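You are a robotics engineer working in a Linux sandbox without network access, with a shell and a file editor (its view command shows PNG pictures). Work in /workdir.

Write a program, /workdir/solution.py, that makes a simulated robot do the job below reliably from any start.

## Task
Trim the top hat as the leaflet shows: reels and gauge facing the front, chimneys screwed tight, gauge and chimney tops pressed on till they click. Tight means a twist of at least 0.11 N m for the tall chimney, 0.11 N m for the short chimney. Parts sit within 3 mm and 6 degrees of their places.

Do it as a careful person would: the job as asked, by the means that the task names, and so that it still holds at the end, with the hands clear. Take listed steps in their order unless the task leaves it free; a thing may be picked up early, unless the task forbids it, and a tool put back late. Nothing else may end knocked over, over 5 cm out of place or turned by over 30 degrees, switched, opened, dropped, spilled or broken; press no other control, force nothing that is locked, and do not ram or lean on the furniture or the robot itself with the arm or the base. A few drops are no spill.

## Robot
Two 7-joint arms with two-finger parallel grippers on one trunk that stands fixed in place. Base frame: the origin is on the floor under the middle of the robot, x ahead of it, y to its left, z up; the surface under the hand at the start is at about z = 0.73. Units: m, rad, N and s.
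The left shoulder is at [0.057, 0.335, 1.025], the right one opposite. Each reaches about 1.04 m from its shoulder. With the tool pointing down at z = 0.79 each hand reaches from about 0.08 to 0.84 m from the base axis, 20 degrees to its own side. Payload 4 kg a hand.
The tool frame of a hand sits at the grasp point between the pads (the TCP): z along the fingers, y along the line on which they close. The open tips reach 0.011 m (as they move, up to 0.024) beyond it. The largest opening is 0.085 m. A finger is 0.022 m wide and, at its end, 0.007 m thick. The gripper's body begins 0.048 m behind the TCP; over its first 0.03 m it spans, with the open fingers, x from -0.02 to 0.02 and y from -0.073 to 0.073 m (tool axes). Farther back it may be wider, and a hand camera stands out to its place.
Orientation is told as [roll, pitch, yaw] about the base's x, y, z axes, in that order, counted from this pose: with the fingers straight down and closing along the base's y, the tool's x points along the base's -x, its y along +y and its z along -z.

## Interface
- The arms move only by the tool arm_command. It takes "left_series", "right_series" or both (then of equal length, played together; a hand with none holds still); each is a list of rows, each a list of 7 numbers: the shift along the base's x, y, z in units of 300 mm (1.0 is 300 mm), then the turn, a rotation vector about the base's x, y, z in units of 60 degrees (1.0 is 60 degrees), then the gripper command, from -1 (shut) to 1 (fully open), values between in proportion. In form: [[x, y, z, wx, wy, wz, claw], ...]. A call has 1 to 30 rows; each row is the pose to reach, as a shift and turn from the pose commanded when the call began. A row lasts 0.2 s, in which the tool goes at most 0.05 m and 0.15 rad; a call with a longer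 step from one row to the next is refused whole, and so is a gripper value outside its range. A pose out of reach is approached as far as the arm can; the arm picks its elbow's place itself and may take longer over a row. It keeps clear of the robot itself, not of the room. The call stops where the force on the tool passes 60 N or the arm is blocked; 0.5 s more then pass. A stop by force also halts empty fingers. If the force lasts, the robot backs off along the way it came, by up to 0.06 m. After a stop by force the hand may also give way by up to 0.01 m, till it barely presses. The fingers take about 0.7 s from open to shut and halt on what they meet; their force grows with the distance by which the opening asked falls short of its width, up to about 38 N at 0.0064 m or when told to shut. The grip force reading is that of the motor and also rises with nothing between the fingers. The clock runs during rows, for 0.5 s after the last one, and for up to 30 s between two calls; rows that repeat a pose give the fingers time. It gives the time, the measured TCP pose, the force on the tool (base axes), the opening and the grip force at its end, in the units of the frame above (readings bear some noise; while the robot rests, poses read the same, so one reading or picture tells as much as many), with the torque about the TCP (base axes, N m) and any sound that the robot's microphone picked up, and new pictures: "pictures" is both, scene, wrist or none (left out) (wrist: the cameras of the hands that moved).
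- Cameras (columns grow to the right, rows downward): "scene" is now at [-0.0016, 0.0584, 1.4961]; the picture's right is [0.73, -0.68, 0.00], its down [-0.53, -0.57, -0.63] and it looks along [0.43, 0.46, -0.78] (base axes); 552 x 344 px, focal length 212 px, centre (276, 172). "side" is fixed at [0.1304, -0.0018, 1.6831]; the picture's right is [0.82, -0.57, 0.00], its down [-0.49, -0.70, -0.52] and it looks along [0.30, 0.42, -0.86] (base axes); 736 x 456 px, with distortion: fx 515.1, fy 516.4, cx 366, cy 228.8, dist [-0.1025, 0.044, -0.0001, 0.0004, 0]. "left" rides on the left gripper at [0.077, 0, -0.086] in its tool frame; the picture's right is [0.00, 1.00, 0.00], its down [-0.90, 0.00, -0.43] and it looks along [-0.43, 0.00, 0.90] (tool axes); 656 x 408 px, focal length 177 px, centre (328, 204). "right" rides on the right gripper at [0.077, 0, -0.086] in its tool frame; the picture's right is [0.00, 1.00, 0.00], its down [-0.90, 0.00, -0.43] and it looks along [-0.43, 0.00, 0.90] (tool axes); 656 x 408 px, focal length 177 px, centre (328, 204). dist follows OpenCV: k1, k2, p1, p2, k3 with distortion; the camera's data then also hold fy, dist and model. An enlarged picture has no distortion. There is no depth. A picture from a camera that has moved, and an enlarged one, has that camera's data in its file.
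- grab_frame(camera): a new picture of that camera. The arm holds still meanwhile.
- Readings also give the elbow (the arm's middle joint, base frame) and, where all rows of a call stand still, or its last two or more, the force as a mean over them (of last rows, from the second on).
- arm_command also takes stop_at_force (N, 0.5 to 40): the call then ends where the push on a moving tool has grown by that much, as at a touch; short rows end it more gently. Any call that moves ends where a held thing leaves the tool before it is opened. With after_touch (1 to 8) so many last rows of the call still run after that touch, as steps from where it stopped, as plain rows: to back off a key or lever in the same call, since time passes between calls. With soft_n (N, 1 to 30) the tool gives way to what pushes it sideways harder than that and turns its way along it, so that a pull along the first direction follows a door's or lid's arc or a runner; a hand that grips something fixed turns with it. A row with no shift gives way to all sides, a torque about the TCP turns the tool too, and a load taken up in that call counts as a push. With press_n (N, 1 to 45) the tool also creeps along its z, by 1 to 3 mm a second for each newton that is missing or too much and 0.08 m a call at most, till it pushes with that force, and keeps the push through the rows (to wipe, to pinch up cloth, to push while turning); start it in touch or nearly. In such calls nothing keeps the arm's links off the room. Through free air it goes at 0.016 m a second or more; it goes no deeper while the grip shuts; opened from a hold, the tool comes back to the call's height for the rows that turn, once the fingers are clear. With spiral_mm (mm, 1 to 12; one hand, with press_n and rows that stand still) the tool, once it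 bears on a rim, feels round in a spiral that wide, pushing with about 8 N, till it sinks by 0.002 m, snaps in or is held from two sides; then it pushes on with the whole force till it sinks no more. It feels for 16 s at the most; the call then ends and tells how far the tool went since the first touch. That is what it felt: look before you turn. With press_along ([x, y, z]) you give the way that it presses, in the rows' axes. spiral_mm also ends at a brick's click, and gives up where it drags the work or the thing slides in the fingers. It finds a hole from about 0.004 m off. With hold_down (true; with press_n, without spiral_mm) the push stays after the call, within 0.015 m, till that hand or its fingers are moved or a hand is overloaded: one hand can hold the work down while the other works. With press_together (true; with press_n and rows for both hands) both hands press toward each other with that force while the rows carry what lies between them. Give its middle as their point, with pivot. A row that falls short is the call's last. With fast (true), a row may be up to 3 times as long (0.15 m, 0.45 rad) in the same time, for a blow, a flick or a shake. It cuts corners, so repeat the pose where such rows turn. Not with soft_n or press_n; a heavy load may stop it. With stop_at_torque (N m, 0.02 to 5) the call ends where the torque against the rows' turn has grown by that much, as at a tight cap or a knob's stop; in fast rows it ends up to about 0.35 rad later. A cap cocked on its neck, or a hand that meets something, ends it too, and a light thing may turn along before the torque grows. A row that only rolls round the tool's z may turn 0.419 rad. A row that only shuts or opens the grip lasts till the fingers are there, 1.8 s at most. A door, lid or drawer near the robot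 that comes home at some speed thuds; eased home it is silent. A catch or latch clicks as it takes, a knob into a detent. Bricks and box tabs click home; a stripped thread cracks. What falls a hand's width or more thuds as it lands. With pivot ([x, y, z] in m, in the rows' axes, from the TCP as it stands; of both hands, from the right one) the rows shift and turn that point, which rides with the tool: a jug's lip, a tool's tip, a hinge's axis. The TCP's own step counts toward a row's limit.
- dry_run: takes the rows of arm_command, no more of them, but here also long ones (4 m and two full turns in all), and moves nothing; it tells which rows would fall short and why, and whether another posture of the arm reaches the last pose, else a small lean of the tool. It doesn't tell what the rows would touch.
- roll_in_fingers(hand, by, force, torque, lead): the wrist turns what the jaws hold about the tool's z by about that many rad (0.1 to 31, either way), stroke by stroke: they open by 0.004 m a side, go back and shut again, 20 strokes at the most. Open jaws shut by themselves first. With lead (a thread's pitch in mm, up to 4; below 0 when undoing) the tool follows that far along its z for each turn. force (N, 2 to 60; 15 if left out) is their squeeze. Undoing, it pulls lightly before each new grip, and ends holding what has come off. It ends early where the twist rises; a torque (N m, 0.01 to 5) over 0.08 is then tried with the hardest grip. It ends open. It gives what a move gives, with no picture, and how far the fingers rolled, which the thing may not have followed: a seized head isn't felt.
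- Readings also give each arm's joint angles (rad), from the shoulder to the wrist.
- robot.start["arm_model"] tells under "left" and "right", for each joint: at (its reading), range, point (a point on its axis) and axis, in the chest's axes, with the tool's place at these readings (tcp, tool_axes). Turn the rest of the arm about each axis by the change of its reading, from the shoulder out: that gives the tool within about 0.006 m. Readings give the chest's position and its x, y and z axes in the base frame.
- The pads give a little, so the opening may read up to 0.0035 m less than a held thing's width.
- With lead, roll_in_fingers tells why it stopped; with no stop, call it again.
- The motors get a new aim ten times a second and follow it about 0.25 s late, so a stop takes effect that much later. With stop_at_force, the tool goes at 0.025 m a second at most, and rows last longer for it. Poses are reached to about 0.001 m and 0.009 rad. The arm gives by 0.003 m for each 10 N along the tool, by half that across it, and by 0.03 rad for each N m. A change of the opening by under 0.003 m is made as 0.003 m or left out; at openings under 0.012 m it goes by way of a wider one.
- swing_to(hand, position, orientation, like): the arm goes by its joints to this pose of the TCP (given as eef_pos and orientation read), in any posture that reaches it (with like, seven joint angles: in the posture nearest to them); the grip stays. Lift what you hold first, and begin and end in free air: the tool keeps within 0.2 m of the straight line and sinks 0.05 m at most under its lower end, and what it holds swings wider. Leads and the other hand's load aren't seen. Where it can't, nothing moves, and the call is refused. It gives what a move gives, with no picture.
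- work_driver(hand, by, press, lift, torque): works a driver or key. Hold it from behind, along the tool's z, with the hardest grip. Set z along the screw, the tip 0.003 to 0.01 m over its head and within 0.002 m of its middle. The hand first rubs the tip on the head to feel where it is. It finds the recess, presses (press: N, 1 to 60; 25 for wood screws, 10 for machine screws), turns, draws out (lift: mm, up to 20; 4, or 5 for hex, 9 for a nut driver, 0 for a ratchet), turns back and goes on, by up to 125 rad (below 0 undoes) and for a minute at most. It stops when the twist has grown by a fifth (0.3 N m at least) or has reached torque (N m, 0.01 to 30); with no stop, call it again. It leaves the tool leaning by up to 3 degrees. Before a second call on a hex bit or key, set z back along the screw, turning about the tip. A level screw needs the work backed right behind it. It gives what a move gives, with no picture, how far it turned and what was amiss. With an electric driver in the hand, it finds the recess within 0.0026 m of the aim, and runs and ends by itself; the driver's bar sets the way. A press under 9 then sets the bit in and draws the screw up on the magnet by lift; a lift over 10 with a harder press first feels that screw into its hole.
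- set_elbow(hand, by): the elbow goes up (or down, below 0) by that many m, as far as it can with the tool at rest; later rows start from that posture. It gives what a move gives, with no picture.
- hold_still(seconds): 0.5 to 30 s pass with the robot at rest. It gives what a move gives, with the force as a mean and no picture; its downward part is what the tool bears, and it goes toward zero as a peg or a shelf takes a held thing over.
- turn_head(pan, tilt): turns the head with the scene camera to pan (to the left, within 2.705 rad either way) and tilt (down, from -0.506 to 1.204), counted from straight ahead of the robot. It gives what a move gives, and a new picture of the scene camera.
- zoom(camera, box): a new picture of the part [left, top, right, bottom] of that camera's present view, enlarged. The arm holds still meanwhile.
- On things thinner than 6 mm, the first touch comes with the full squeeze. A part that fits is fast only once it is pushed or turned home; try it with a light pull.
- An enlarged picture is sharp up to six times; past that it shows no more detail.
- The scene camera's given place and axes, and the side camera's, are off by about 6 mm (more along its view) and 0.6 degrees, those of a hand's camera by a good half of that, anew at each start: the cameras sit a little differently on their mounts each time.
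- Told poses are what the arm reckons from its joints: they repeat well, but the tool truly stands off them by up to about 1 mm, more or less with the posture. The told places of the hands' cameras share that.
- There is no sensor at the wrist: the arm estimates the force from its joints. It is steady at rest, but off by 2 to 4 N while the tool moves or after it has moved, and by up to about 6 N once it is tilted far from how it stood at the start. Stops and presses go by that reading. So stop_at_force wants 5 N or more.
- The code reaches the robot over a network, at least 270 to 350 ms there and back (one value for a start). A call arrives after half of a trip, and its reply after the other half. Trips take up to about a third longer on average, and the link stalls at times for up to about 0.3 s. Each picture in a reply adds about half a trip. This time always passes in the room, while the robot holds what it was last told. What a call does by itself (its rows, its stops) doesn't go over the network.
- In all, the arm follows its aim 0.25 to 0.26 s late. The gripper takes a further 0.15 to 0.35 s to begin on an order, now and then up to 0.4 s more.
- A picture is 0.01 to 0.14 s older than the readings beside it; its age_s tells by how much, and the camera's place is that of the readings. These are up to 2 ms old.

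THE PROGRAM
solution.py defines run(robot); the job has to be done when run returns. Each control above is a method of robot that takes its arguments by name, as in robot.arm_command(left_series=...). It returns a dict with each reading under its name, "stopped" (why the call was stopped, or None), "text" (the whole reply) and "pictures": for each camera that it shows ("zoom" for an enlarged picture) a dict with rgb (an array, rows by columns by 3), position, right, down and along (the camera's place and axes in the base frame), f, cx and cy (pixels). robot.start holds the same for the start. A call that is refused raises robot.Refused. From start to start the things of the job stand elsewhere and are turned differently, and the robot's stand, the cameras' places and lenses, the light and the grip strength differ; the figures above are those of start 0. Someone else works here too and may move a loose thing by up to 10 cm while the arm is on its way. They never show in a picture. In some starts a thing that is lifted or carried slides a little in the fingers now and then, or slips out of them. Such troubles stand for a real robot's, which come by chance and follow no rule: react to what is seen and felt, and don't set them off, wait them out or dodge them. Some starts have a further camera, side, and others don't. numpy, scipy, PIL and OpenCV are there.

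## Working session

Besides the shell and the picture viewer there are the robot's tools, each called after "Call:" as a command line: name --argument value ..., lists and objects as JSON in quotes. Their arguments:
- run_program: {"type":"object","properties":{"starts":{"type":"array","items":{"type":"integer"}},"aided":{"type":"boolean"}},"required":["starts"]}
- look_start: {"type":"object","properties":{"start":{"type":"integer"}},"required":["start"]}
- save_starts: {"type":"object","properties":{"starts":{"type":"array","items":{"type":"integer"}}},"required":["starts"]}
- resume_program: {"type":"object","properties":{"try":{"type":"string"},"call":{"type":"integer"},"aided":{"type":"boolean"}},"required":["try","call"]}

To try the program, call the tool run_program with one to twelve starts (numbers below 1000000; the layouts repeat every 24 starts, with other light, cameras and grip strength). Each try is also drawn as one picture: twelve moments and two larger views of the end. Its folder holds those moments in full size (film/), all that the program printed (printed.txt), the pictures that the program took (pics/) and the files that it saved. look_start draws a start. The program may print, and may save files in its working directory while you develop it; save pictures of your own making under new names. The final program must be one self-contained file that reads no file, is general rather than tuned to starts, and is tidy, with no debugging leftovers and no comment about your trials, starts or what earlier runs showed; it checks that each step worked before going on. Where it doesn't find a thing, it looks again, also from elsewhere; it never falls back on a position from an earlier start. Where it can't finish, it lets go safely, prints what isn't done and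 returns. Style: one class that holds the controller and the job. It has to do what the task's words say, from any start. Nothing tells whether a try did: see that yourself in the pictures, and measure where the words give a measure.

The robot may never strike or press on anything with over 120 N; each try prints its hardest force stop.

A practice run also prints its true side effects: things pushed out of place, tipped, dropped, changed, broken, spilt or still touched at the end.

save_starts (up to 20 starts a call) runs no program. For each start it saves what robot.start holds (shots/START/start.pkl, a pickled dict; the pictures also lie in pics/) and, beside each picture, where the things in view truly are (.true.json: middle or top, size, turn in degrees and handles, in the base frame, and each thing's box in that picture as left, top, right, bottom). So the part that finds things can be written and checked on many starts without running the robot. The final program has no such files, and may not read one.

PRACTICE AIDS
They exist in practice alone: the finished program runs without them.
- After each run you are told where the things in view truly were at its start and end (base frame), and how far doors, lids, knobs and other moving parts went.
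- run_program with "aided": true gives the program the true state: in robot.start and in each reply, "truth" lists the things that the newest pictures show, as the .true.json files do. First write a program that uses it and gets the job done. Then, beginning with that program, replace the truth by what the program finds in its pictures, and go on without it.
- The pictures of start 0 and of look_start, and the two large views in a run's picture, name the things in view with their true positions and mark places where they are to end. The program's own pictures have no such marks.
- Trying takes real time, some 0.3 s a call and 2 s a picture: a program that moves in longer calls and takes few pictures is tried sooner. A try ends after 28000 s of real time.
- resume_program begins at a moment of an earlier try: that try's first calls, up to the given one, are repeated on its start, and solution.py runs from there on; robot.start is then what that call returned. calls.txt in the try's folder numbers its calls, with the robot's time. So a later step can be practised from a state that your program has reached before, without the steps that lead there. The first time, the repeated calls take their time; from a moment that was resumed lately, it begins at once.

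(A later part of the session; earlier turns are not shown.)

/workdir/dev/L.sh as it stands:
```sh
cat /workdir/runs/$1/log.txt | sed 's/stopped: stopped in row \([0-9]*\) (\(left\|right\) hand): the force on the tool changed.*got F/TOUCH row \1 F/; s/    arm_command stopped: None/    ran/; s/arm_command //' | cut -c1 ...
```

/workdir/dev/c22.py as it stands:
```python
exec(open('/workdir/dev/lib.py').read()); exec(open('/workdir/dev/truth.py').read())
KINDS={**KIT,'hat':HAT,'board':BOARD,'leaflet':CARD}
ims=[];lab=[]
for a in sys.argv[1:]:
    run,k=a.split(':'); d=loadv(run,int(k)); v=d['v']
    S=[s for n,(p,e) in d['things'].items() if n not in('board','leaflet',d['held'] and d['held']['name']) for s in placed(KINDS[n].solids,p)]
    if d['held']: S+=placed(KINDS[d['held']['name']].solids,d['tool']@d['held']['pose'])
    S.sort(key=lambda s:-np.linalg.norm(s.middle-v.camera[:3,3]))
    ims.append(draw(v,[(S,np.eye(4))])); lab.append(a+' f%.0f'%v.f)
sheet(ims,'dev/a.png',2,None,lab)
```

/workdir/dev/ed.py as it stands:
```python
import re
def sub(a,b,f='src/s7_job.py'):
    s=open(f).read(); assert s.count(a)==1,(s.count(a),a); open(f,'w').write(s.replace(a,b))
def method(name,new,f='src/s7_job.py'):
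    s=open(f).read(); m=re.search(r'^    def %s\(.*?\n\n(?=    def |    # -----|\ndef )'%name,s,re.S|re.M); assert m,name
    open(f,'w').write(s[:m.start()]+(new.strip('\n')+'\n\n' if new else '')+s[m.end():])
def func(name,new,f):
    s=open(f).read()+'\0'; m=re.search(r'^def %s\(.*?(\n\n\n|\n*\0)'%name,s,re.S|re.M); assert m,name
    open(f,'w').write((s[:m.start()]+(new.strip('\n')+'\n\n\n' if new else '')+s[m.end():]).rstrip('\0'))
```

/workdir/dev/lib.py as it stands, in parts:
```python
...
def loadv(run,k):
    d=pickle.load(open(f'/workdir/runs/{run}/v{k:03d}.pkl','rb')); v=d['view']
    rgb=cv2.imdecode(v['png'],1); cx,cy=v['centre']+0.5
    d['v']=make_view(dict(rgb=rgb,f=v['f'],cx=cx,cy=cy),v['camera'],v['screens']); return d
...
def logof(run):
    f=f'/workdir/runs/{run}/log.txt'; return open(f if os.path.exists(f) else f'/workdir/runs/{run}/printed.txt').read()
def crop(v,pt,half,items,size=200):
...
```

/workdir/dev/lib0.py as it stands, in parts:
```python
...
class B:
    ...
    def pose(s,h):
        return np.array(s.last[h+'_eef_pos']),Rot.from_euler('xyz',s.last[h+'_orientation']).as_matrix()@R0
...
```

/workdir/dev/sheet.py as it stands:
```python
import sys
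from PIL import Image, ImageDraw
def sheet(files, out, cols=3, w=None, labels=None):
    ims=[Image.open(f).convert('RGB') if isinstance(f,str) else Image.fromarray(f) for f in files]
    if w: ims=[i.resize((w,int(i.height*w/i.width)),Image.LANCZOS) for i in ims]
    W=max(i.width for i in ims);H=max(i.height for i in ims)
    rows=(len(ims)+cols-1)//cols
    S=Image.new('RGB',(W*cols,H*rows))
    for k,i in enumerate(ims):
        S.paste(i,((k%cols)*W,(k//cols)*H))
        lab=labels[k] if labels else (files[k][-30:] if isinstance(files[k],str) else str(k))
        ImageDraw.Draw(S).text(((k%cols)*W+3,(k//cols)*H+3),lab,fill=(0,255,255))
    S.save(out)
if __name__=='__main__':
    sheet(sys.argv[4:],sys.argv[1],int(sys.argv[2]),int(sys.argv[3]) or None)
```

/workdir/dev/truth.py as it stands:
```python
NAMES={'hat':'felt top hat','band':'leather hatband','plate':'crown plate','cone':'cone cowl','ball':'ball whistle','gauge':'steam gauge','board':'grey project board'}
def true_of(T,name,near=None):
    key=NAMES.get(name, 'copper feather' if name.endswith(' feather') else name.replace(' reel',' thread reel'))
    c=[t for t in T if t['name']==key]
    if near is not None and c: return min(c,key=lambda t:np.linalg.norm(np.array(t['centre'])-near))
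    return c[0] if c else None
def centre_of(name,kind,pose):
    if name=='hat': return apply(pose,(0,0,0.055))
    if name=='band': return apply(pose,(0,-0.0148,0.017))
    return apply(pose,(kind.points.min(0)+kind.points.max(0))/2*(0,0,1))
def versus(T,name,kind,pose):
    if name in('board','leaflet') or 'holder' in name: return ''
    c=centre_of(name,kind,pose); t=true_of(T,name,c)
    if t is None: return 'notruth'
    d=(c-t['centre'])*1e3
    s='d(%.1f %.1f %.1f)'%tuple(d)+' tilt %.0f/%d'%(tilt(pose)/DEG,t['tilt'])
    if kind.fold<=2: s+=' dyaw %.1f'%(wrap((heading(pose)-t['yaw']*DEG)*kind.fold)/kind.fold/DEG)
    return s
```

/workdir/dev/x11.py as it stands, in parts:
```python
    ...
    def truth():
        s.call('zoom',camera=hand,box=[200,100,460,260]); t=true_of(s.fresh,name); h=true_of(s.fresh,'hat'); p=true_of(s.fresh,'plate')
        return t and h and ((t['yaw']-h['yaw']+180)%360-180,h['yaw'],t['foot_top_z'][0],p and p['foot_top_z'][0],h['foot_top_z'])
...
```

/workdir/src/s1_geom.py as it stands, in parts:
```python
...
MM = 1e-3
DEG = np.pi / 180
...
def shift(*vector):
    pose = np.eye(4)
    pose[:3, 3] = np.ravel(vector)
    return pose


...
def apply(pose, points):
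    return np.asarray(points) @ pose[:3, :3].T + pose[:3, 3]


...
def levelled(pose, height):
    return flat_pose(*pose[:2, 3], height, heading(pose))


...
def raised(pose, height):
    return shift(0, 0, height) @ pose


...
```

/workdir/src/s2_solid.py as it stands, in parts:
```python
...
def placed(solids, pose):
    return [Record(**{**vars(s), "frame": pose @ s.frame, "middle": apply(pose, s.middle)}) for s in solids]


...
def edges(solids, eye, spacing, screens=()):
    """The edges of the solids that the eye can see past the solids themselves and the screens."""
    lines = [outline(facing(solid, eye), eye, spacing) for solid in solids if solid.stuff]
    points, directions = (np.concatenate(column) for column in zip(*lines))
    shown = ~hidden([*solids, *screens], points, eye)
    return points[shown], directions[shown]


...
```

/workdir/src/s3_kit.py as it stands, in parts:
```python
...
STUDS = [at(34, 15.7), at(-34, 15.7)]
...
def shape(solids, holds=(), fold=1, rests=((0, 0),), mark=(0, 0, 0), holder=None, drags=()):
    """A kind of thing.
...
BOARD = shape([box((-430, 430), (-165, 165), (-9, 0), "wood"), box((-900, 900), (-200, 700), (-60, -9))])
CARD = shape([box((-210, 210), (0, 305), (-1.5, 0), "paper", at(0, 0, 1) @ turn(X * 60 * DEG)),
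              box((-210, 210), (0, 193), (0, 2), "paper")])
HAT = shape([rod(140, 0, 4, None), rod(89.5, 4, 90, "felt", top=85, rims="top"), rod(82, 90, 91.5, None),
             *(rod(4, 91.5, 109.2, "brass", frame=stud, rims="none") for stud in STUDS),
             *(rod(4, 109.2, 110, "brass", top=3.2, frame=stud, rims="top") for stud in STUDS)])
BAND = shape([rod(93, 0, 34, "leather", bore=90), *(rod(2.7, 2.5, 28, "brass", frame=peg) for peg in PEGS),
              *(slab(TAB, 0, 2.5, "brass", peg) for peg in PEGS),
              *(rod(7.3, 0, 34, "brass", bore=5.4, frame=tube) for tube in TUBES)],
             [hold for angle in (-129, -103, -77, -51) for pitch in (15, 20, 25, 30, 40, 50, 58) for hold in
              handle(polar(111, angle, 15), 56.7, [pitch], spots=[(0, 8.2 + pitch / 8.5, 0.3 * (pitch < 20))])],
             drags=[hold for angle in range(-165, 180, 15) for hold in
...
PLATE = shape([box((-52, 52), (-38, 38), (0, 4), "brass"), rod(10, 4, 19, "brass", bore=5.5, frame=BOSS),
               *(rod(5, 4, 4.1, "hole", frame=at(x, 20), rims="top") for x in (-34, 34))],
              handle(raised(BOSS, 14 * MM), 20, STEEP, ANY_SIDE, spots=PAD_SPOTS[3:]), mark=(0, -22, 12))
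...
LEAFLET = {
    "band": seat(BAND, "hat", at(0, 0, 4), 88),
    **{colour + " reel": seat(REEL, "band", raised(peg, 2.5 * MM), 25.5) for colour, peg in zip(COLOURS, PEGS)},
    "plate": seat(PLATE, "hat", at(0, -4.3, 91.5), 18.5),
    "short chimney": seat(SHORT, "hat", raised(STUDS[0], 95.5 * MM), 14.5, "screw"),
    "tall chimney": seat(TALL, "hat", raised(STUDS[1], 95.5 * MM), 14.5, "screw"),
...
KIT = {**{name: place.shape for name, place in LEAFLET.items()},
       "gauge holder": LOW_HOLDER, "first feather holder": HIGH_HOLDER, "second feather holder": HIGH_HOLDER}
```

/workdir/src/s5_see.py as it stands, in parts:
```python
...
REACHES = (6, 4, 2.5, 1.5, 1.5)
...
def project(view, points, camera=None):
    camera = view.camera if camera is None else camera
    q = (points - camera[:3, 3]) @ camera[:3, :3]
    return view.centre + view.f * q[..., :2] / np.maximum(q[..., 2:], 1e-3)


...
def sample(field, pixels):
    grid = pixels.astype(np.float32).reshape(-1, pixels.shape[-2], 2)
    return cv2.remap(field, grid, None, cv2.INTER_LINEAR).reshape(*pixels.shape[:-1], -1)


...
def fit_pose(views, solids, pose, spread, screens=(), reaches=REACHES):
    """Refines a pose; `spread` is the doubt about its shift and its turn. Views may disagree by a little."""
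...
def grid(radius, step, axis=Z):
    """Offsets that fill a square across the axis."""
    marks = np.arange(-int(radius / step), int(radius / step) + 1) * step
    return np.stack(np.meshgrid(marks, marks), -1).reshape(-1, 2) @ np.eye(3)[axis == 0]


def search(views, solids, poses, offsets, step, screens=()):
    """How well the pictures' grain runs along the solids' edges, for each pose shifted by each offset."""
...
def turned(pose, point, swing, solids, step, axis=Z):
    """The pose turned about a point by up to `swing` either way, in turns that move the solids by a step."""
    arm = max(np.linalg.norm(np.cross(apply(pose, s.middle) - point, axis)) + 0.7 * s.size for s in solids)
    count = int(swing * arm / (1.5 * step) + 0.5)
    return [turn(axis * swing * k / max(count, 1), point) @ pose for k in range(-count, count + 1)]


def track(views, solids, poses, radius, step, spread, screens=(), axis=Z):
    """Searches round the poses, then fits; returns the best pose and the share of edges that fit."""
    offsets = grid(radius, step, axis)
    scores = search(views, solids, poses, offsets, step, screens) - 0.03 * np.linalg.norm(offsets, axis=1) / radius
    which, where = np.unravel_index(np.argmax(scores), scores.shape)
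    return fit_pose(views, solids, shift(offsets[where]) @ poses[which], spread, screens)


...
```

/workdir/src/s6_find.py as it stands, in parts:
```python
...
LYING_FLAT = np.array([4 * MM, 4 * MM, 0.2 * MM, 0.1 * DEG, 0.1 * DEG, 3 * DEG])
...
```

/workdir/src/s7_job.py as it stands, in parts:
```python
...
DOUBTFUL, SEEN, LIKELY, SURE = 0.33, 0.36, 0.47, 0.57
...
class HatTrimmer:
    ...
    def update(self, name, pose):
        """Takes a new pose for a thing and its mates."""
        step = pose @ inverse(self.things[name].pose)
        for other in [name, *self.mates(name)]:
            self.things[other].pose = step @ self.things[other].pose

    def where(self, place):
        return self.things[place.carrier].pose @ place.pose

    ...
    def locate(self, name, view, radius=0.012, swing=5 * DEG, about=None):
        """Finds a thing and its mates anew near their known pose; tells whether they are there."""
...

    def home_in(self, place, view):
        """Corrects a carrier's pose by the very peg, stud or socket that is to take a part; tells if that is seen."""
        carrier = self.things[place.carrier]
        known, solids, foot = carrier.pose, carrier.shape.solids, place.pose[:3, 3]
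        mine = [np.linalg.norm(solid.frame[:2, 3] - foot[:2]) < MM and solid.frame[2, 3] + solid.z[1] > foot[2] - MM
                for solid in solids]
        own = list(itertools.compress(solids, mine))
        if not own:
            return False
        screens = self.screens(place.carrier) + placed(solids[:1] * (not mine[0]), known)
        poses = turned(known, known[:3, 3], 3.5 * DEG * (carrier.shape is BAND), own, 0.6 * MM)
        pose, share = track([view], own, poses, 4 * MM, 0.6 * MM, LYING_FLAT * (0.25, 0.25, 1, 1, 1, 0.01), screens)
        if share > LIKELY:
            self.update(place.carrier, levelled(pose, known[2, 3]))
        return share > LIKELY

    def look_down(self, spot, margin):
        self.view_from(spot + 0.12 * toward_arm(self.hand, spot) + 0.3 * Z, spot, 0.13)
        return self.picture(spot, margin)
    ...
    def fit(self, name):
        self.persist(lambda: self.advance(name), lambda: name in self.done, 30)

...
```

```bash
cd /workdir; sh dev/L.sh 050_start18 170 | awk -F'[[|]' '$2>=148 && $2<=196 || $2>=456 && $2<=490 || $2>=540 && $2<=560 || $2>=600' | uniq | cut -c1-170; echo ======; sh dev/L.sh 050_start19 170 | awk -F'[[|]' '$2>=124 && $2<=172 || $2>=400 && $2<=410|| $2>=455' | uniq | cut -c1-170
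```

```text
[148|422]   inhand v60  None
[149|422]   locate v61 band True 0.58 0.52 0.52 moved [-0.5  1.9  0. ] -0.6 err 
[149|422]   home_in True 0.54 [-0.5 -0.2  0. ]
[151|430]   put: above goal [0.3 0.1 0.2]
[154|433]   locate v62 band True 0.72 0.72 0.00 moved [ 1.4 -0.1  0. ] 0.3 err 
[154|433]   seating v62 purple reel True 0.89 0.91 0.74 
[154|433] BRING plate
[154|433] PLAN plate left lean 20/20 w 20.0  0.2s
[156|437]   locate v63 plate True 0.86 0.86 moved [-0.6 -0.   0. ] 0.1 err 
[159|442]   grip 18.9
[160|442]   ref v64  None
[161|445]     stopped: stopped in row 3 (left hand): the held thing left the tool; the commanded pose is now the measured one F [ 0.7 -0.8 -2.5] 
[161|445] TROUBLE the plate slipped out of the fingers
[161|445] BRING plate
[168|461] round 65 67 right [225.   4.] ['plate']
[168|461]   found plate  0.82
[168|461]   ok missing []
[168|461] BRING plate
[168|461] PLAN plate right lean 20/20 w 20.0  0.2s
[170|468]   locate v68 plate False 0.06 0.32 moved [0. 0. 0.] 0.0 err 
[172|471]   locate v69 hat True 0.69 0.69 0.70 moved [-1.4  2.2  0. ] 0.3 err 
[172|471]   REVIEW False 0.69 0.69 0.70 board [0. 0. 0.]
[173|476] TROUBLE the plate isn't where it was
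[173|476] BRING plate
[179|484] round 70 72 right [224.   3.] ['plate']
[179|484]   found plate  0.80
[179|484]   ok missing []
[179|484] BRING plate
[179|484] PLAN plate right lean 20/20 w 20.0  0.2s
[181|488]   locate v73 plate True 0.79 0.79 moved [-1.2  0.1  0. ] -0.0 err 
[184|494]   grip 19.2
[185|494]   ref v74  None
[188|500]   inhand v75  None
[189|500]   locate v76 hat True 0.72 0.72 0.64 moved [-1.9 -2.1  0. ] -0.5 err 
[189|500]   home_in False 0.64 [0. 0. 0.]
[191|511]   put: above goal [ 0.6 -0.7 -0.6]
[194|514]   locate v77 hat True 0.72 0.72 0.72 moved [ 0.6 -0.4  0. ] 0.0 err 
[194|514]   seating v77 plate True 0.85 0.85 0.46 
[194|514] BRING short chimney
[194|514] PLAN short chimney right lean 15/15 w 27.5  0.2s
[196|519]   locate v78 short chimney True 0.74 0.74 moved [-0.1 -0.8  0. ] -0.0 err 
[456|1085]   locate v136 plate True 0.58 0.58 0.41 moved [ 1.  -0.4  0. ] 0.2 err  yaws [None, None, None]
[456|1085]   winds 89/25.5/1 89/25.2/1 89/25.2/-0 88/25.2/1 88/25.2/1 89/25.2/0 88/25.2/0 89/24.9/0 89/24.9/3 88/25.5/1 89/25.2/0 89/25.2/0 12/24.9/2 12/25.2/2 12/24.9/2 
[456|1085]   screwed True lean 45  hat None
[456|1085] BRING cone
[456|1085] SLIDE plate
[459|1105] swing right [-1.84  0.48 -1.85  1.68  0.46  1.61  0.04] psi 44
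[461|1110]   locate v137 plate True 0.46 0.46 0.61 moved [ 0.8 -0.7  0. ] -0.3 err 
[464|1118]   grip 19.5
[468|1124]   locate v138 plate True 0.14 0.47 0.61 moved [-2.  -4.5  0. ] -10.5 err 
[468|1124]   dragged plate  to goal [ 2.4  3.6 10.9]
[468|1124]   hat 
[468|1124] SLIDE plate
[470|1128]   locate v139 plate True 0.46 0.45 0.59 moved [-0.1  0.2  0. ] -0.1 err 
[473|1134]   grip 19.5
[477|1139]   locate v140 plate True 0.15 0.50 0.69 moved [-1.7 -4.2  0. ] -10.2 err 
[477|1139]   dragged plate  to goal [ 1.1  4.4 10. ]
[477|1139]   hat 
[477|1139] SLIDE plate
[479|1143]   locate v141 plate True 0.48 0.48 0.64 moved [-0.4  0.8  0. ] 0.2 err 
[482|1149]   grip 19.5
[486|1154]   locate v142 plate True 0.18 0.52 0.55 moved [-2.  -3.7  0. ] -10.5 err 
[486|1154]   dragged plate  to goal [ 2.3  2.8 10.5]
[486|1154]   hat 
[486|1154] TROUBLE a step took too many tries
[486|1154] BRING cone
[486|1154] PLAN cone right lean 30/30 w 34.0  0.1s
[488|1160]   locate v143 cone True 0.86 0.86 moved [-1.4  0.6  0. ] -0.0 err 
[546|1254]     ran F [-1.9 -0.1 14.4] ['heard: snap']
[547|1255]   pressed lean 19 True
[547|1255] BRING gauge
[547|1255] PLAN gauge right lean 20/20 w 14.0  0.1s
[549|1258]   locate v157 gauge True 0.68 0.69 0.62 moved [-0.8  0.1  0. ] -0.8 err 
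[553|1265] TROUBLE the fingers didn't get hold of the gauge
[553|1265] BRING gauge
[553|1265] PLAN gauge right lean 30/30 w 38.0  0.1s
[556|1271]   locate v158 gauge True 0.70 0.69 0.68 moved [-1.3  2.2  0. ] 0.6 err 
[559|1277]   grip 37.5
[560|1277]   ref v159  None
[601|1348]   locate v168 band False 0.31 0.32 moved [0. 0. 0.] 0.0 err 
[601|1348]   seating v168 right feather True 0.58 0.57 0.47 
[601|1348] BRING left feather
[601|1348] PLAN left feather right lean 10/10 w 2.4 (stop) 0.5s
[603|1352]   locate v169 left feather True 0.63 0.65 0.58 moved [-2.1  0.8  0. ] -0.9 err 
[606|1358]   grip 2.7
[607|1358]   ref v170  None
[610|1364]   inhand v171  None
[611|1364]   locate v172 first feather holder True 0.83 0.83 moved [-1.6  1.1  0. ] -0.0 err 
[611|1364]   home_in True 0.83 [-0.  0.  0.]
[613|1378]   put: above goal [-0.4  0.3 -0.1]
[615|1382] BRING left feather
[615|1382] PLAN left feather left lean 60/60 w 2.4  0.0s
[617|1388] swing right [-1.85  0.48 -1.85  1.68  0.46  1.6   0.04] psi 44
[619|1394]   locate v173 left feather True 0.56 0.62 0.61 moved [ 0.7 -0.3  0. ] 0.6 err 
[622|1400]   grip 2.4
[623|1400]   ref v174  None
[627|1414]   ref v175  None
[628|1414]   locate v176 band True 0.39 0.40 0.32 moved [ 0.4 -3.3  0. ] 1.4 err 
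[628|1414]   home_in True 0.78 [-2.   0.7  0. ]
[631|1424]   put: above goal [-0.2  0.2 -0.7]
[634|1429]   locate v177 band True 0.35 0.57 0.32 moved [0.4 6.  0. ] -4.1 err 
[634|1429]   seating v177 left feather False 0.42 0.54 0.45 
[636|1433]   locate v178 hat True 0.66 0.66 0.68 moved [-0.  -0.3  0. ] 1.1 err 
[636|1433]   REVIEW False 0.66 0.66 0.68 board [0. 0. 0.]
[638|1438]   locate v179 band True 0.46 0.45 0.00 moved [-1.9 -2.1  0. ] 0.1 err 
[638|1438]   seating v179 left feather False 0.50 0.65 0.42 
[638|1438] TROUBLE the left feather doesn't sit right
[638|1438] BRING left feather
[638|1438] TROUBLE no way to bring the left feather to its place
[638|1438] BRING left feather
[639|1438]   locate v180 band True 0.45 0.45 0.00 moved [-0.3 -0.2  0. ] 0.3 err 
[639|1438]   seating v180 left feather True 0.52 0.53 0.39 
[639|1438] SLIDE short chimney
[642|1452]   locate v181 short chimney True 0.49 0.49 0.70 moved [2.1 0.2 0. ] 0.1 err 
[645|1460]   grip 25.5
[649|1466]   locate v182 plate True 0.42 0.46 0.67 moved [-2.6  0.   0. ] 3.5 err 
[649|1466]   dragged short chimney  to goal [ 1.   1.5 -3.6]
[649|1466]   hat 
======
[125|299]   locate v51 band True 0.75 0.75 0.00 moved [-0.5 -0.7  0. ] -0.5 err 
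[125|299]   seating v51 purple reel True 0.85 0.85 0.73 
[125|299] BRING plate
[125|299] PLAN plate left lean 10/10 w 20.0  0.1s
[127|302]   locate v52 plate True 0.77 0.77 moved [-0.6  0.2  0. ] 0.1 err 
[130|308]   grip 20.0
[131|308]   ref v53  None
[134|315]   inhand v54  None
[135|315]   locate v55 hat True 0.58 0.58 0.58 moved [ 1.8 -0.1  0. ] -0.2 err 
[135|315]   home_in False 0.58 [0. 0. 0.]
[137|330]   put: above goal [0.2 0.1 1. ]
[140|333]   locate v56 hat True 0.76 0.76 0.76 moved [-0.4  0.8  0. ] 0.5 err 
[140|333]   seating v56 plate False 0.38 0.38 0.86 
[142|336]   locate v57 hat True 0.72 0.72 0.70 moved [ 0.2  0.6 -0. ] 0.4 err 
[142|336]   REVIEW False 0.72 0.72 0.70 board [0. 0. 0.]
[144|340]   locate v58 hat True 0.65 0.65 0.52 moved [0.4 0.5 0. ] 0.0 err 
[144|340]   seating v58 plate False 0.37 0.38 0.78 
[144|340] TROUBLE the plate doesn't sit right
[144|340] BRING plate
[144|340] PLAN plate left lean 18/10 w 20.0  0.2s
[146|343]   locate v59 plate True 0.89 0.89 moved [-0.8 -0.3 -1. ] -0.4 err 
[149|348]   grip 20.0
[150|348]   ref v60  None
[151|350]     stopped: stopped in row 4 (left hand): the held thing left the tool; the commanded pose is now the measured one F [ 1.  -0.3 -0.5] 
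[151|350] TROUBLE the plate slipped out of the fingers
[151|350] BRING plate
[152|350]   locate v61 hat True 0.77 0.77 0.79 moved [-0.9 -0.7  0. ] -0.6 err 
[152|350]   seating v61 plate True 0.93 0.93 0.68 
[152|350] BRING short chimney
[152|350] PLAN short chimney left lean 15/15 w 27.5  0.3s
[154|355]   locate v62 short chimney True 0.75 0.75 moved [1.2 1.4 0. ] -0.0 err 
[157|361]   grip 27.3
[158|361]   ref v63 SLID [-0.2 -0.1  0. ] None
[161|367]   inhand v64  None
[162|367]   locate v65 hat True 0.85 0.85 0.81 moved [-0.1 -0.6  0. ] 0.1 err 
[162|367]   home_in True 0.76 [ 0.6 -0.3  0. ]
[164|374]   put: above goal [ 0.  -0.   3.1]
[167|378]   locate v66 hat True 0.79 0.79 0.79 moved [-0.6 -0.2  0. ] -0.2 err 
[167|378]   seating v66 short chimney True 0.68 0.68 0.68 
[167|378] SCREW short chimney
[169|382]   locate v67 short chimney True 0.74 0.74 0.67 moved [ 0.8 -1.8  0. ] 0.3 err 
[400|879]   pressed lean 9 True
[400|879] BRING gauge
[400|879] PLAN gauge left lean 20/20 w 14.0  0.1s
[402|883]   locate v108 gauge True 0.69 0.69 0.63 moved [ 0.1 -0.2  0. ] 1.0 err 
[406|890] TROUBLE the fingers didn't get hold of the gauge
[406|890] BRING gauge
[406|890] PLAN gauge left lean 15/15 w 38.0  0.0s
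[408|894]   locate v109 gauge True 0.57 0.57 0.59 moved [-0.4  1.1  0. ] 0.7 err 
[455|979]   locate v120 left feather True 0.46 0.52 0.50 moved [-0.8  0.4  0. ] 2.2 err 
[458|984]   grip 2.9
[459|984]   ref v121  None
[463|997]   ref v122  None
[464|997]   locate v123 band True 0.33 0.44 0.67 moved [-2.7  2.1  0. ] -0.0 err 
[464|997]   home_in True 0.75 [-0.1 -0.1  0. ]
[466|1003]   put: above goal [0.4 0.6 0.2]
[469|1006]   locate v124 band True 0.36 0.42 0.29 moved [ 4.1 -1.3  0. ] -0.9 err 
[469|1006]   seating v124 left feather False 0.22 0.43 0.45 
[472|1013]   locate v125 hat True 0.53 0.53 0.76 moved [0.7 0.1 0. ] 0.6 err 
[472|1013]   REVIEW False 0.53 0.53 0.76 board [0. 0. 0.]
[474|1018]   locate v126 band True 0.60 0.60 0.00 moved [-1.4 -0.8  0. ] 0.7 err 
[474|1018]   seating v126 left feather True 0.52 0.47 0.37 
[474|1018] SLIDE short chimney
[476|1024]   locate v127 short chimney True 0.46 0.45 0.46 moved [2.2 2.1 0. ] -1.1 err 
[479|1032]   grip 25.5
[483|1039]   locate v128 plate True 0.39 0.38 0.70 moved [-1.4 -0.   0. ] 1.9 err 
[483|1039]   dragged short chimney  to goal [ 0.2  1.  -2.1]
[483|1039]   hat 
[485|1053] swing left [-1.85  0.48 -1.84  1.68  0.45  1.6   0.05] psi 43
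```

```bash
cd /workdir; export OMP_NUM_THREADS=1; python3 dev/c22.py 050_start17:92 050_start17:93 050_start17:94 050_start17:95 050_start17:96 050_start17:101 050_start17:75 050_start17:76
```

```text
(no output)
```

View /workdir/dev/a.png

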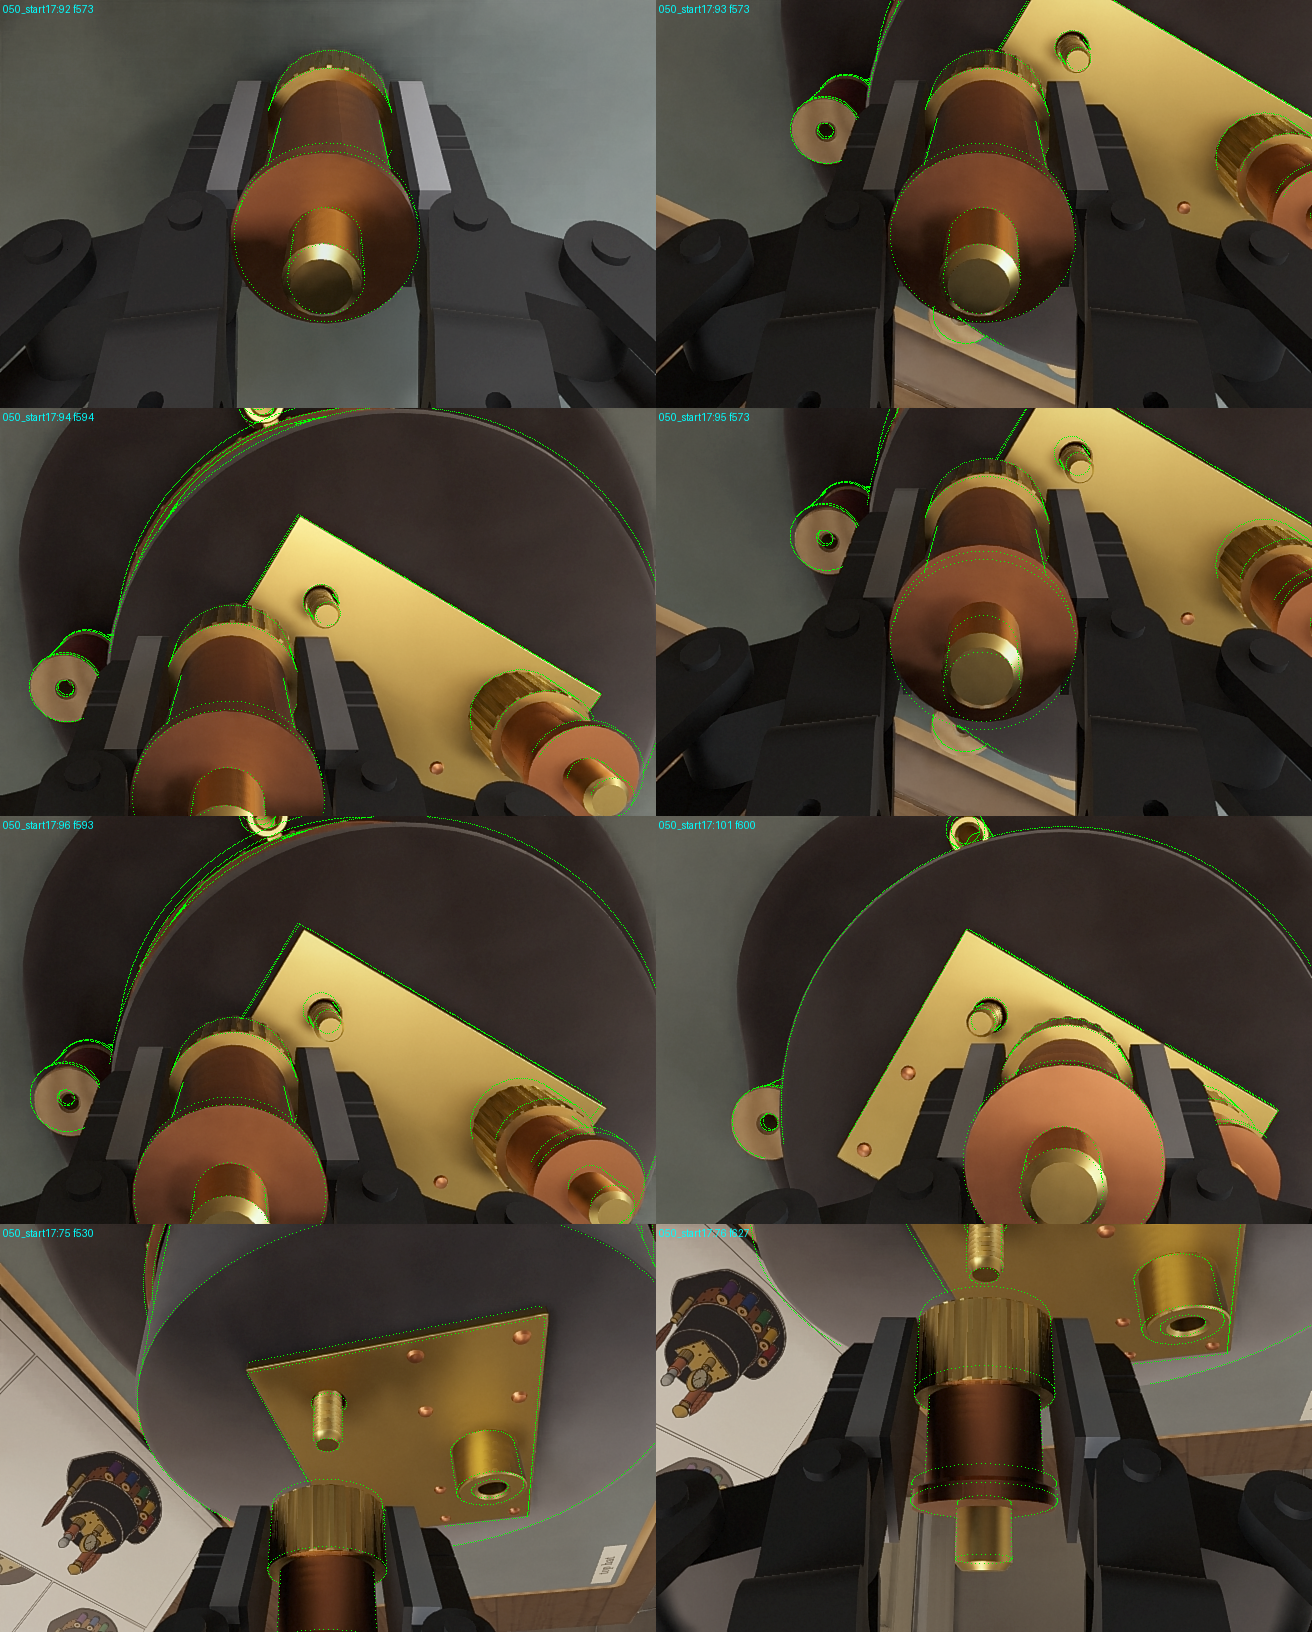

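```bash
cd /workdir; cat dev/c26.py | head -30; cat > dev/c70.py <<'E'
exec(open('/workdir/dev/lib.py').read()); exec(open('/workdir/dev/truth.py').read())
KINDS={**KIT,'hat':HAT,'board':BOARD,'leaflet':CARD}
def rebuild(d):
    s=object.__new__(HatTrimmer); s.things={k:Record(shape=KINDS[k],pose=p.copy(),entry=e) for k,(p,e) in d['things'].items()}
    s.on_hat=list(d['on_hat']); s.hand=d['hand']; s.held=d['held'] and Record(**d['held']); s.tool=lambda hand=None:d['tool']; s.width=lambda hand=None:d['width']; s.mount={d['hand']:d['mount']}
    return s
if __name__=='__main__':
  ims=[];lab=[]
  for a in sys.argv[1:]:
    run,k=a.split(':'); d=loadv(run,int(k)); v=d['v']; s=rebuild(d); place=LEAFLET[s.held.name]
    for step in range(3):
        if step==1: s.locate(place.carrier,v)
        if step==2: s.home_in(place,v)
        c=s.things[place.carrier]; W=s.where(place)
        ims.append(crop(v,W[:3,3]+7*MM*Z,14*MM,[(c.shape.solids,c.pose)],320)); lab.append(a[4:]+' %d %s'%(step,np.round(W[:2,3]*1e3,1)))
  sheet(ims,'dev/a.png',3,None,lab)
E
OMP_NUM_THREADS=1 python3 dev/c70.py 050_start17:94 050_start17:96 050_start17:101 050_start17:108
```

```text
exec(open('/workdir/dev/lib.py').read()); exec(open('/workdir/dev/truth.py').read())
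import re
KINDS={**KIT,'hat':HAT,'board':BOARD,'leaflet':CARD}
def rebuild(d):
    s=object.__new__(HatTrimmer); s.things={k:Record(shape=KINDS[k],pose=p,entry=e) for k,(p,e) in d['things'].items()}
    s.on_hat=list(d['on_hat']); s.held=d['held'] and Record(**d['held']); s.hand=d['hand']; s.tool=lambda hand=None:d['tool']; return s
if __name__=='__main__':
  for run in sorted(glob.glob('/workdir/runs/'+sys.argv[1])):
    run=os.path.basename(run)
    for k,name in re.findall(r'check v(\d+) ([a-z ]+) (?:True|False)',logof(run)):
        d=loadv(run,int(k)); v=d['v']
        if 'on_hat' not in d: continue
        s=rebuild(d); place=LEAFLET[name]; kind=place.shape
        s.locate(place.carrier,v,0.006,3*DEG); target=s.where(place); sc=s.screens(name)
        if place.joint=='screw': target=raised(target,THREAD)
        out=[]
        SP=np.array([1.5*MM,1.5*MM,0.5*MM,1.5*DEG,1.5*DEG,3*DEG])
        for h in (0,4,8,12):
            pose,share=track([v],kind.solids,[raised(target,h*MM)],0.004,1.5*MM,SP,sc)
            out.append('%.2f (%.1f %.1f)'%(max(share,evidence([v],kind,pose,share,sc)),np.hypot(*(pose-target)[:2,3])*1e3,(pose-target)[2,3]*1e3))
        t=true_of(d['truth'],name,target[:3,3])
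        print(run[:3],run[9:],k,name[:7].ljust(7),*out,t and np.round((t['centre']-centre_of(name,kind,target))*1e3,1))
```

View /workdir/dev/a.png

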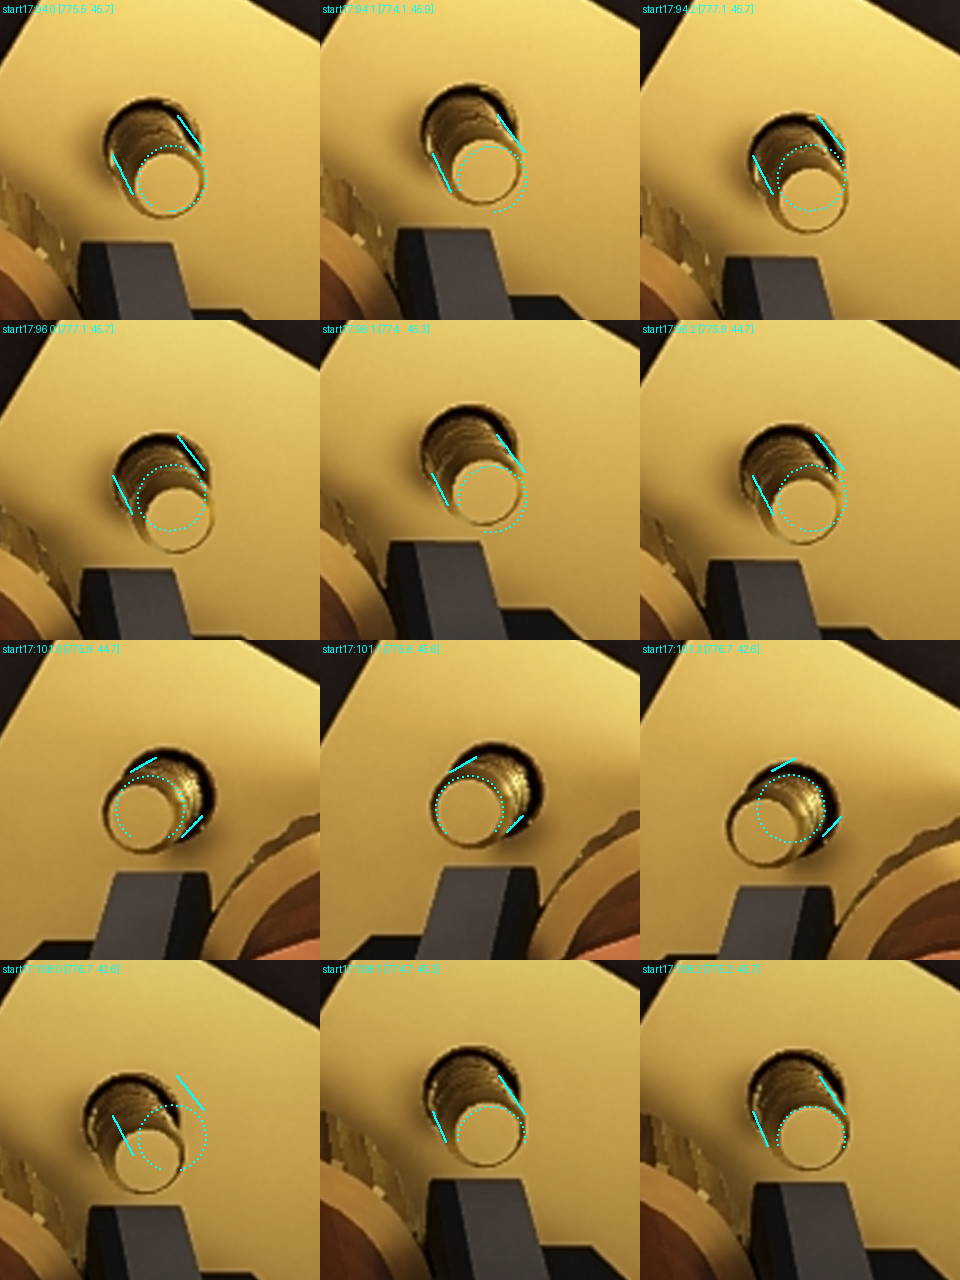

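```bash
cd /workdir; cat > dev/c71.py <<'E'
__name__='x'; exec(open('/workdir/dev/c70.py').read())
import re
if os.path.exists('/workdir/dev/try.py'): exec(open('/workdir/dev/try.py').read())
pat=sys.argv[1]; ims=[];lab=[]
for run in sorted(r for g in sys.argv[3:] for r in glob.glob('/workdir/runs/'+g)):
    run=os.path.basename(run)
    for k in re.findall(r'locate v(\d+) (?:hat|band|plate|\w+ chimney) .*\n.*home_in',logof(run)):
        d=loadv(run,int(k)); v=d['v']
        if not d['held'] or not re.search(pat,d['held']['name']): continue
        s=rebuild(d); place=LEAFLET[s.held.name]
        s.locate(place.carrier,v); W0=s.where(place); ok=s.home_in(place,v)
        c=s.things[place.carrier]; W=s.where(place)
        for sp in ([W] if place.shape is not PLATE else [c.pose@raised(x,95*MM) for x in STUDS]):
            ims.append(crop(v,sp[:3,3]+place.entry*0.7*Z,11*MM,[(c.shape.solids,c.pose)],160)); lab.append('%s/%s:%s %d %.1f'%(run[1:3],run[9:],k,ok,np.linalg.norm((W-W0)[:2,3])*1e3))
sheet(ims,sys.argv[2],9,None,lab)
E
export OMP_NUM_THREADS=1; (time python3 dev/c71.py chimney dev/a.png '050*' '04[3-6]*') & python3 dev/c71.py reel dev/b.png '050*'; wait
```

```text
real	0m20.458s
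user	0m19.840s
sys	0m0.347s
```

View /workdir/dev/a.png

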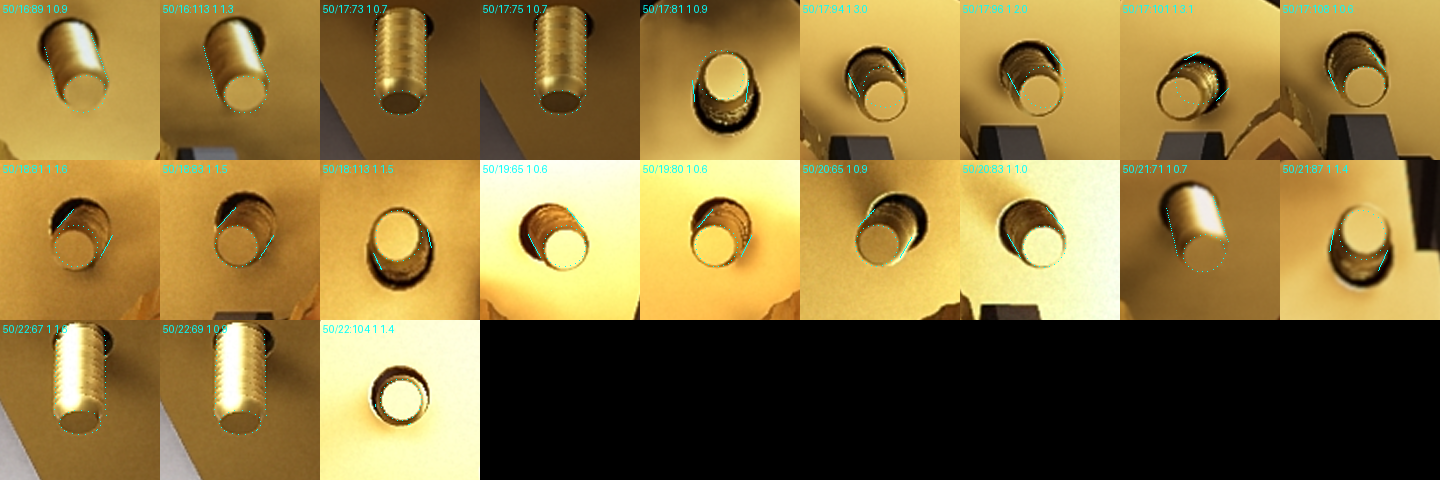

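View /workdir/dev/b.png

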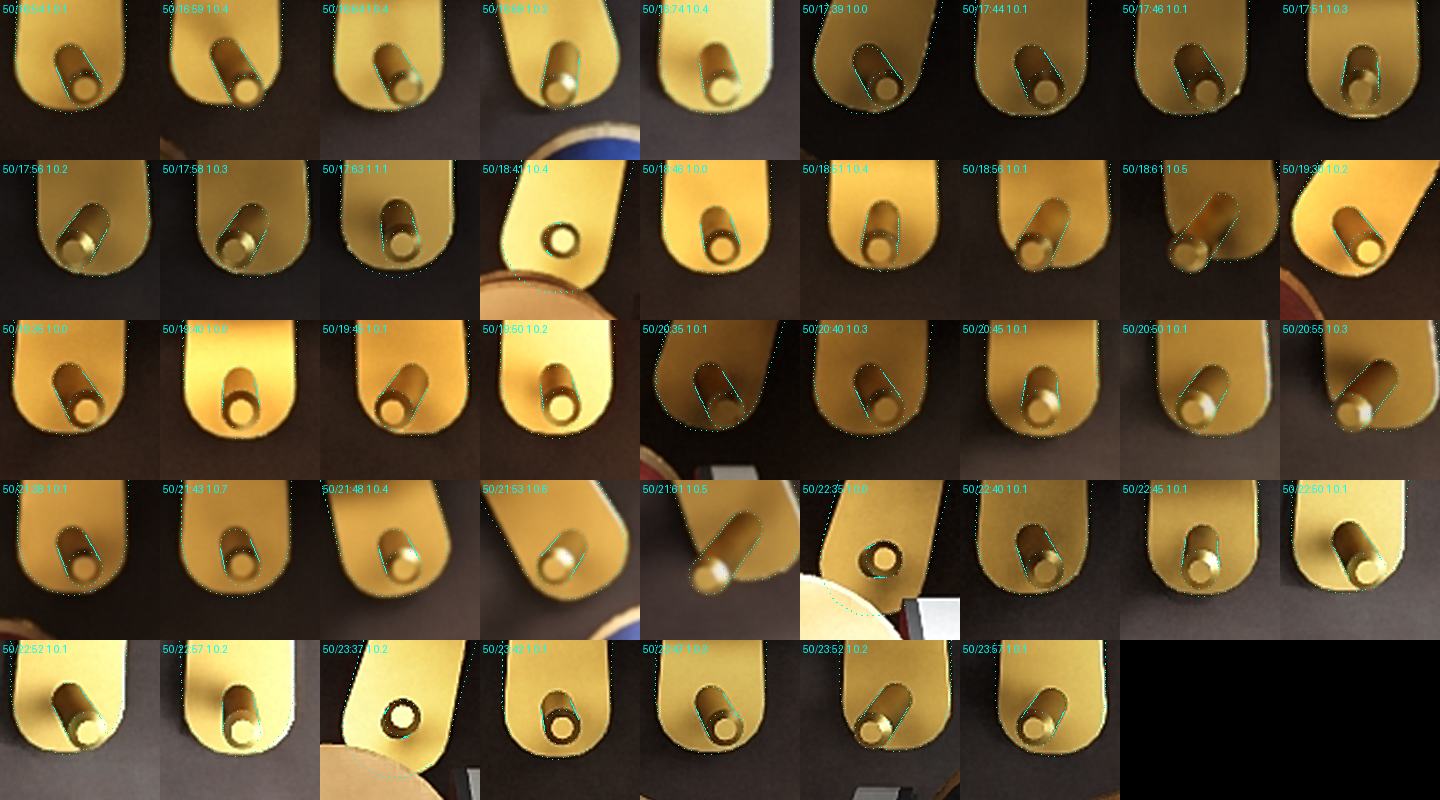

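```bash
cd /workdir; cat > dev/e50.py <<'E'
exec(open('/workdir/dev/ed.py').read())
s5='/workdir/src/s5_see.py'
sub('''def track(views, solids, poses, radius, step, spread, screens=(), axis=Z):
    """Searches round the poses, then fits; returns the best pose and the share of edges that fit."""
    offsets = grid(radius, step, axis)
    scores = search(views, solids, poses, offsets, step, screens) - 0.03 * np.linalg.norm(offsets, axis=1) / radius
    which, where = np.unravel_index(np.argmax(scores), scores.shape)
    return fit_pose(views, solids, shift(offsets[where]) @ poses[which], spread, screens)
''','''def track(views, solids, poses, radius, step, spread, screens=(), bare=None):
    """Searches round the poses, then fits; returns the best pose and the share of edges that fit.

    bare: points of the thing at which a picture should show no edges.
    """
    offsets = grid(radius, step)
    scores = search(views, solids, poses, offsets, step, screens) - 0.03 * np.linalg.norm(offsets, axis=1) / radius
    for view, k in itertools.product(views, range(0 if bare is None else len(poses))):
        grain = sample(view.grain, project(view, apply(poses[k], bare) + offsets[:, None]))
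        scores[k] -= np.linalg.norm(grain, axis=2).mean(1)
    which, where = np.unravel_index(np.argmax(scores), scores.shape)
    pose = shift(offsets[where]) @ poses[which]
    return fit_pose(views, solids, pose, spread, screens, REACHES if bare is None else REACHES[-2:])
''',s5)
method('home_in','''    def home_in(self, place, view):
        """Corrects a carrier's pose by the very pegs, studs or socket that are to take a part; tells if seen."""
        carrier = self.things[place.carrier]
        known, solids, foot = carrier.pose, carrier.shape.solids, place.pose[:3, 3]
        mine = [np.linalg.norm(solid.frame[:2, 3] - foot[:2]) < MM and solid.frame[2, 3] + solid.z[1] > foot[2] - MM
                for solid in solids]
        own = solids[3:] if place.shape is PLATE else list(itertools.compress(solids, mine))
        if not own:
            return False
        ends = [apply(solid.frame, rod_end) for solid in own if solid in HAT.solids[-2:]]
        screens = self.screens(place.carrier) + placed(solids[:1] * (not mine[0]), known)
        poses = turned(known, known[:3, 3], 3.5 * DEG * (carrier.shape is BAND or place.shape is PLATE), own, 0.4 * MM)
        pose, share = track([view], own, poses, 4 * MM, 0.6 * MM, LYING_FLAT * (0.25, 0.25, 1, 1, 1, 0.01), screens,
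                            np.concatenate(ends) if ends else None)
        if share > LIKELY:
            self.update(place.carrier, levelled(pose, known[2, 3]))
        return share > LIKELY
'''.replace('apply(solid.frame, rod_end) for solid in own if solid in HAT.solids[-2:]','apply(solid.frame, grid(1.8 * MM, 0.45 * MM) + solid.z[1] * Z) for solid in own\n                if any(solid is end for end in HAT.solids[-2:])'))
E
grep -n "track(" src/*.py | grep -v "def " | grep -c ", Y)" ; python3 dev/e50.py; export OMP_NUM_THREADS=1; python3 dev/c71.py 'chimney' dev/a.png '050*' & sed -i 's/\.\*\\n\.\*home_in/.*\\n.*(?:home_in|TOUCH|put:)/' dev/c71.py;  python3 dev/c71.py 'plate' dev/b.png '050*' '04[0-6]*'; wait
```

```text
0
```

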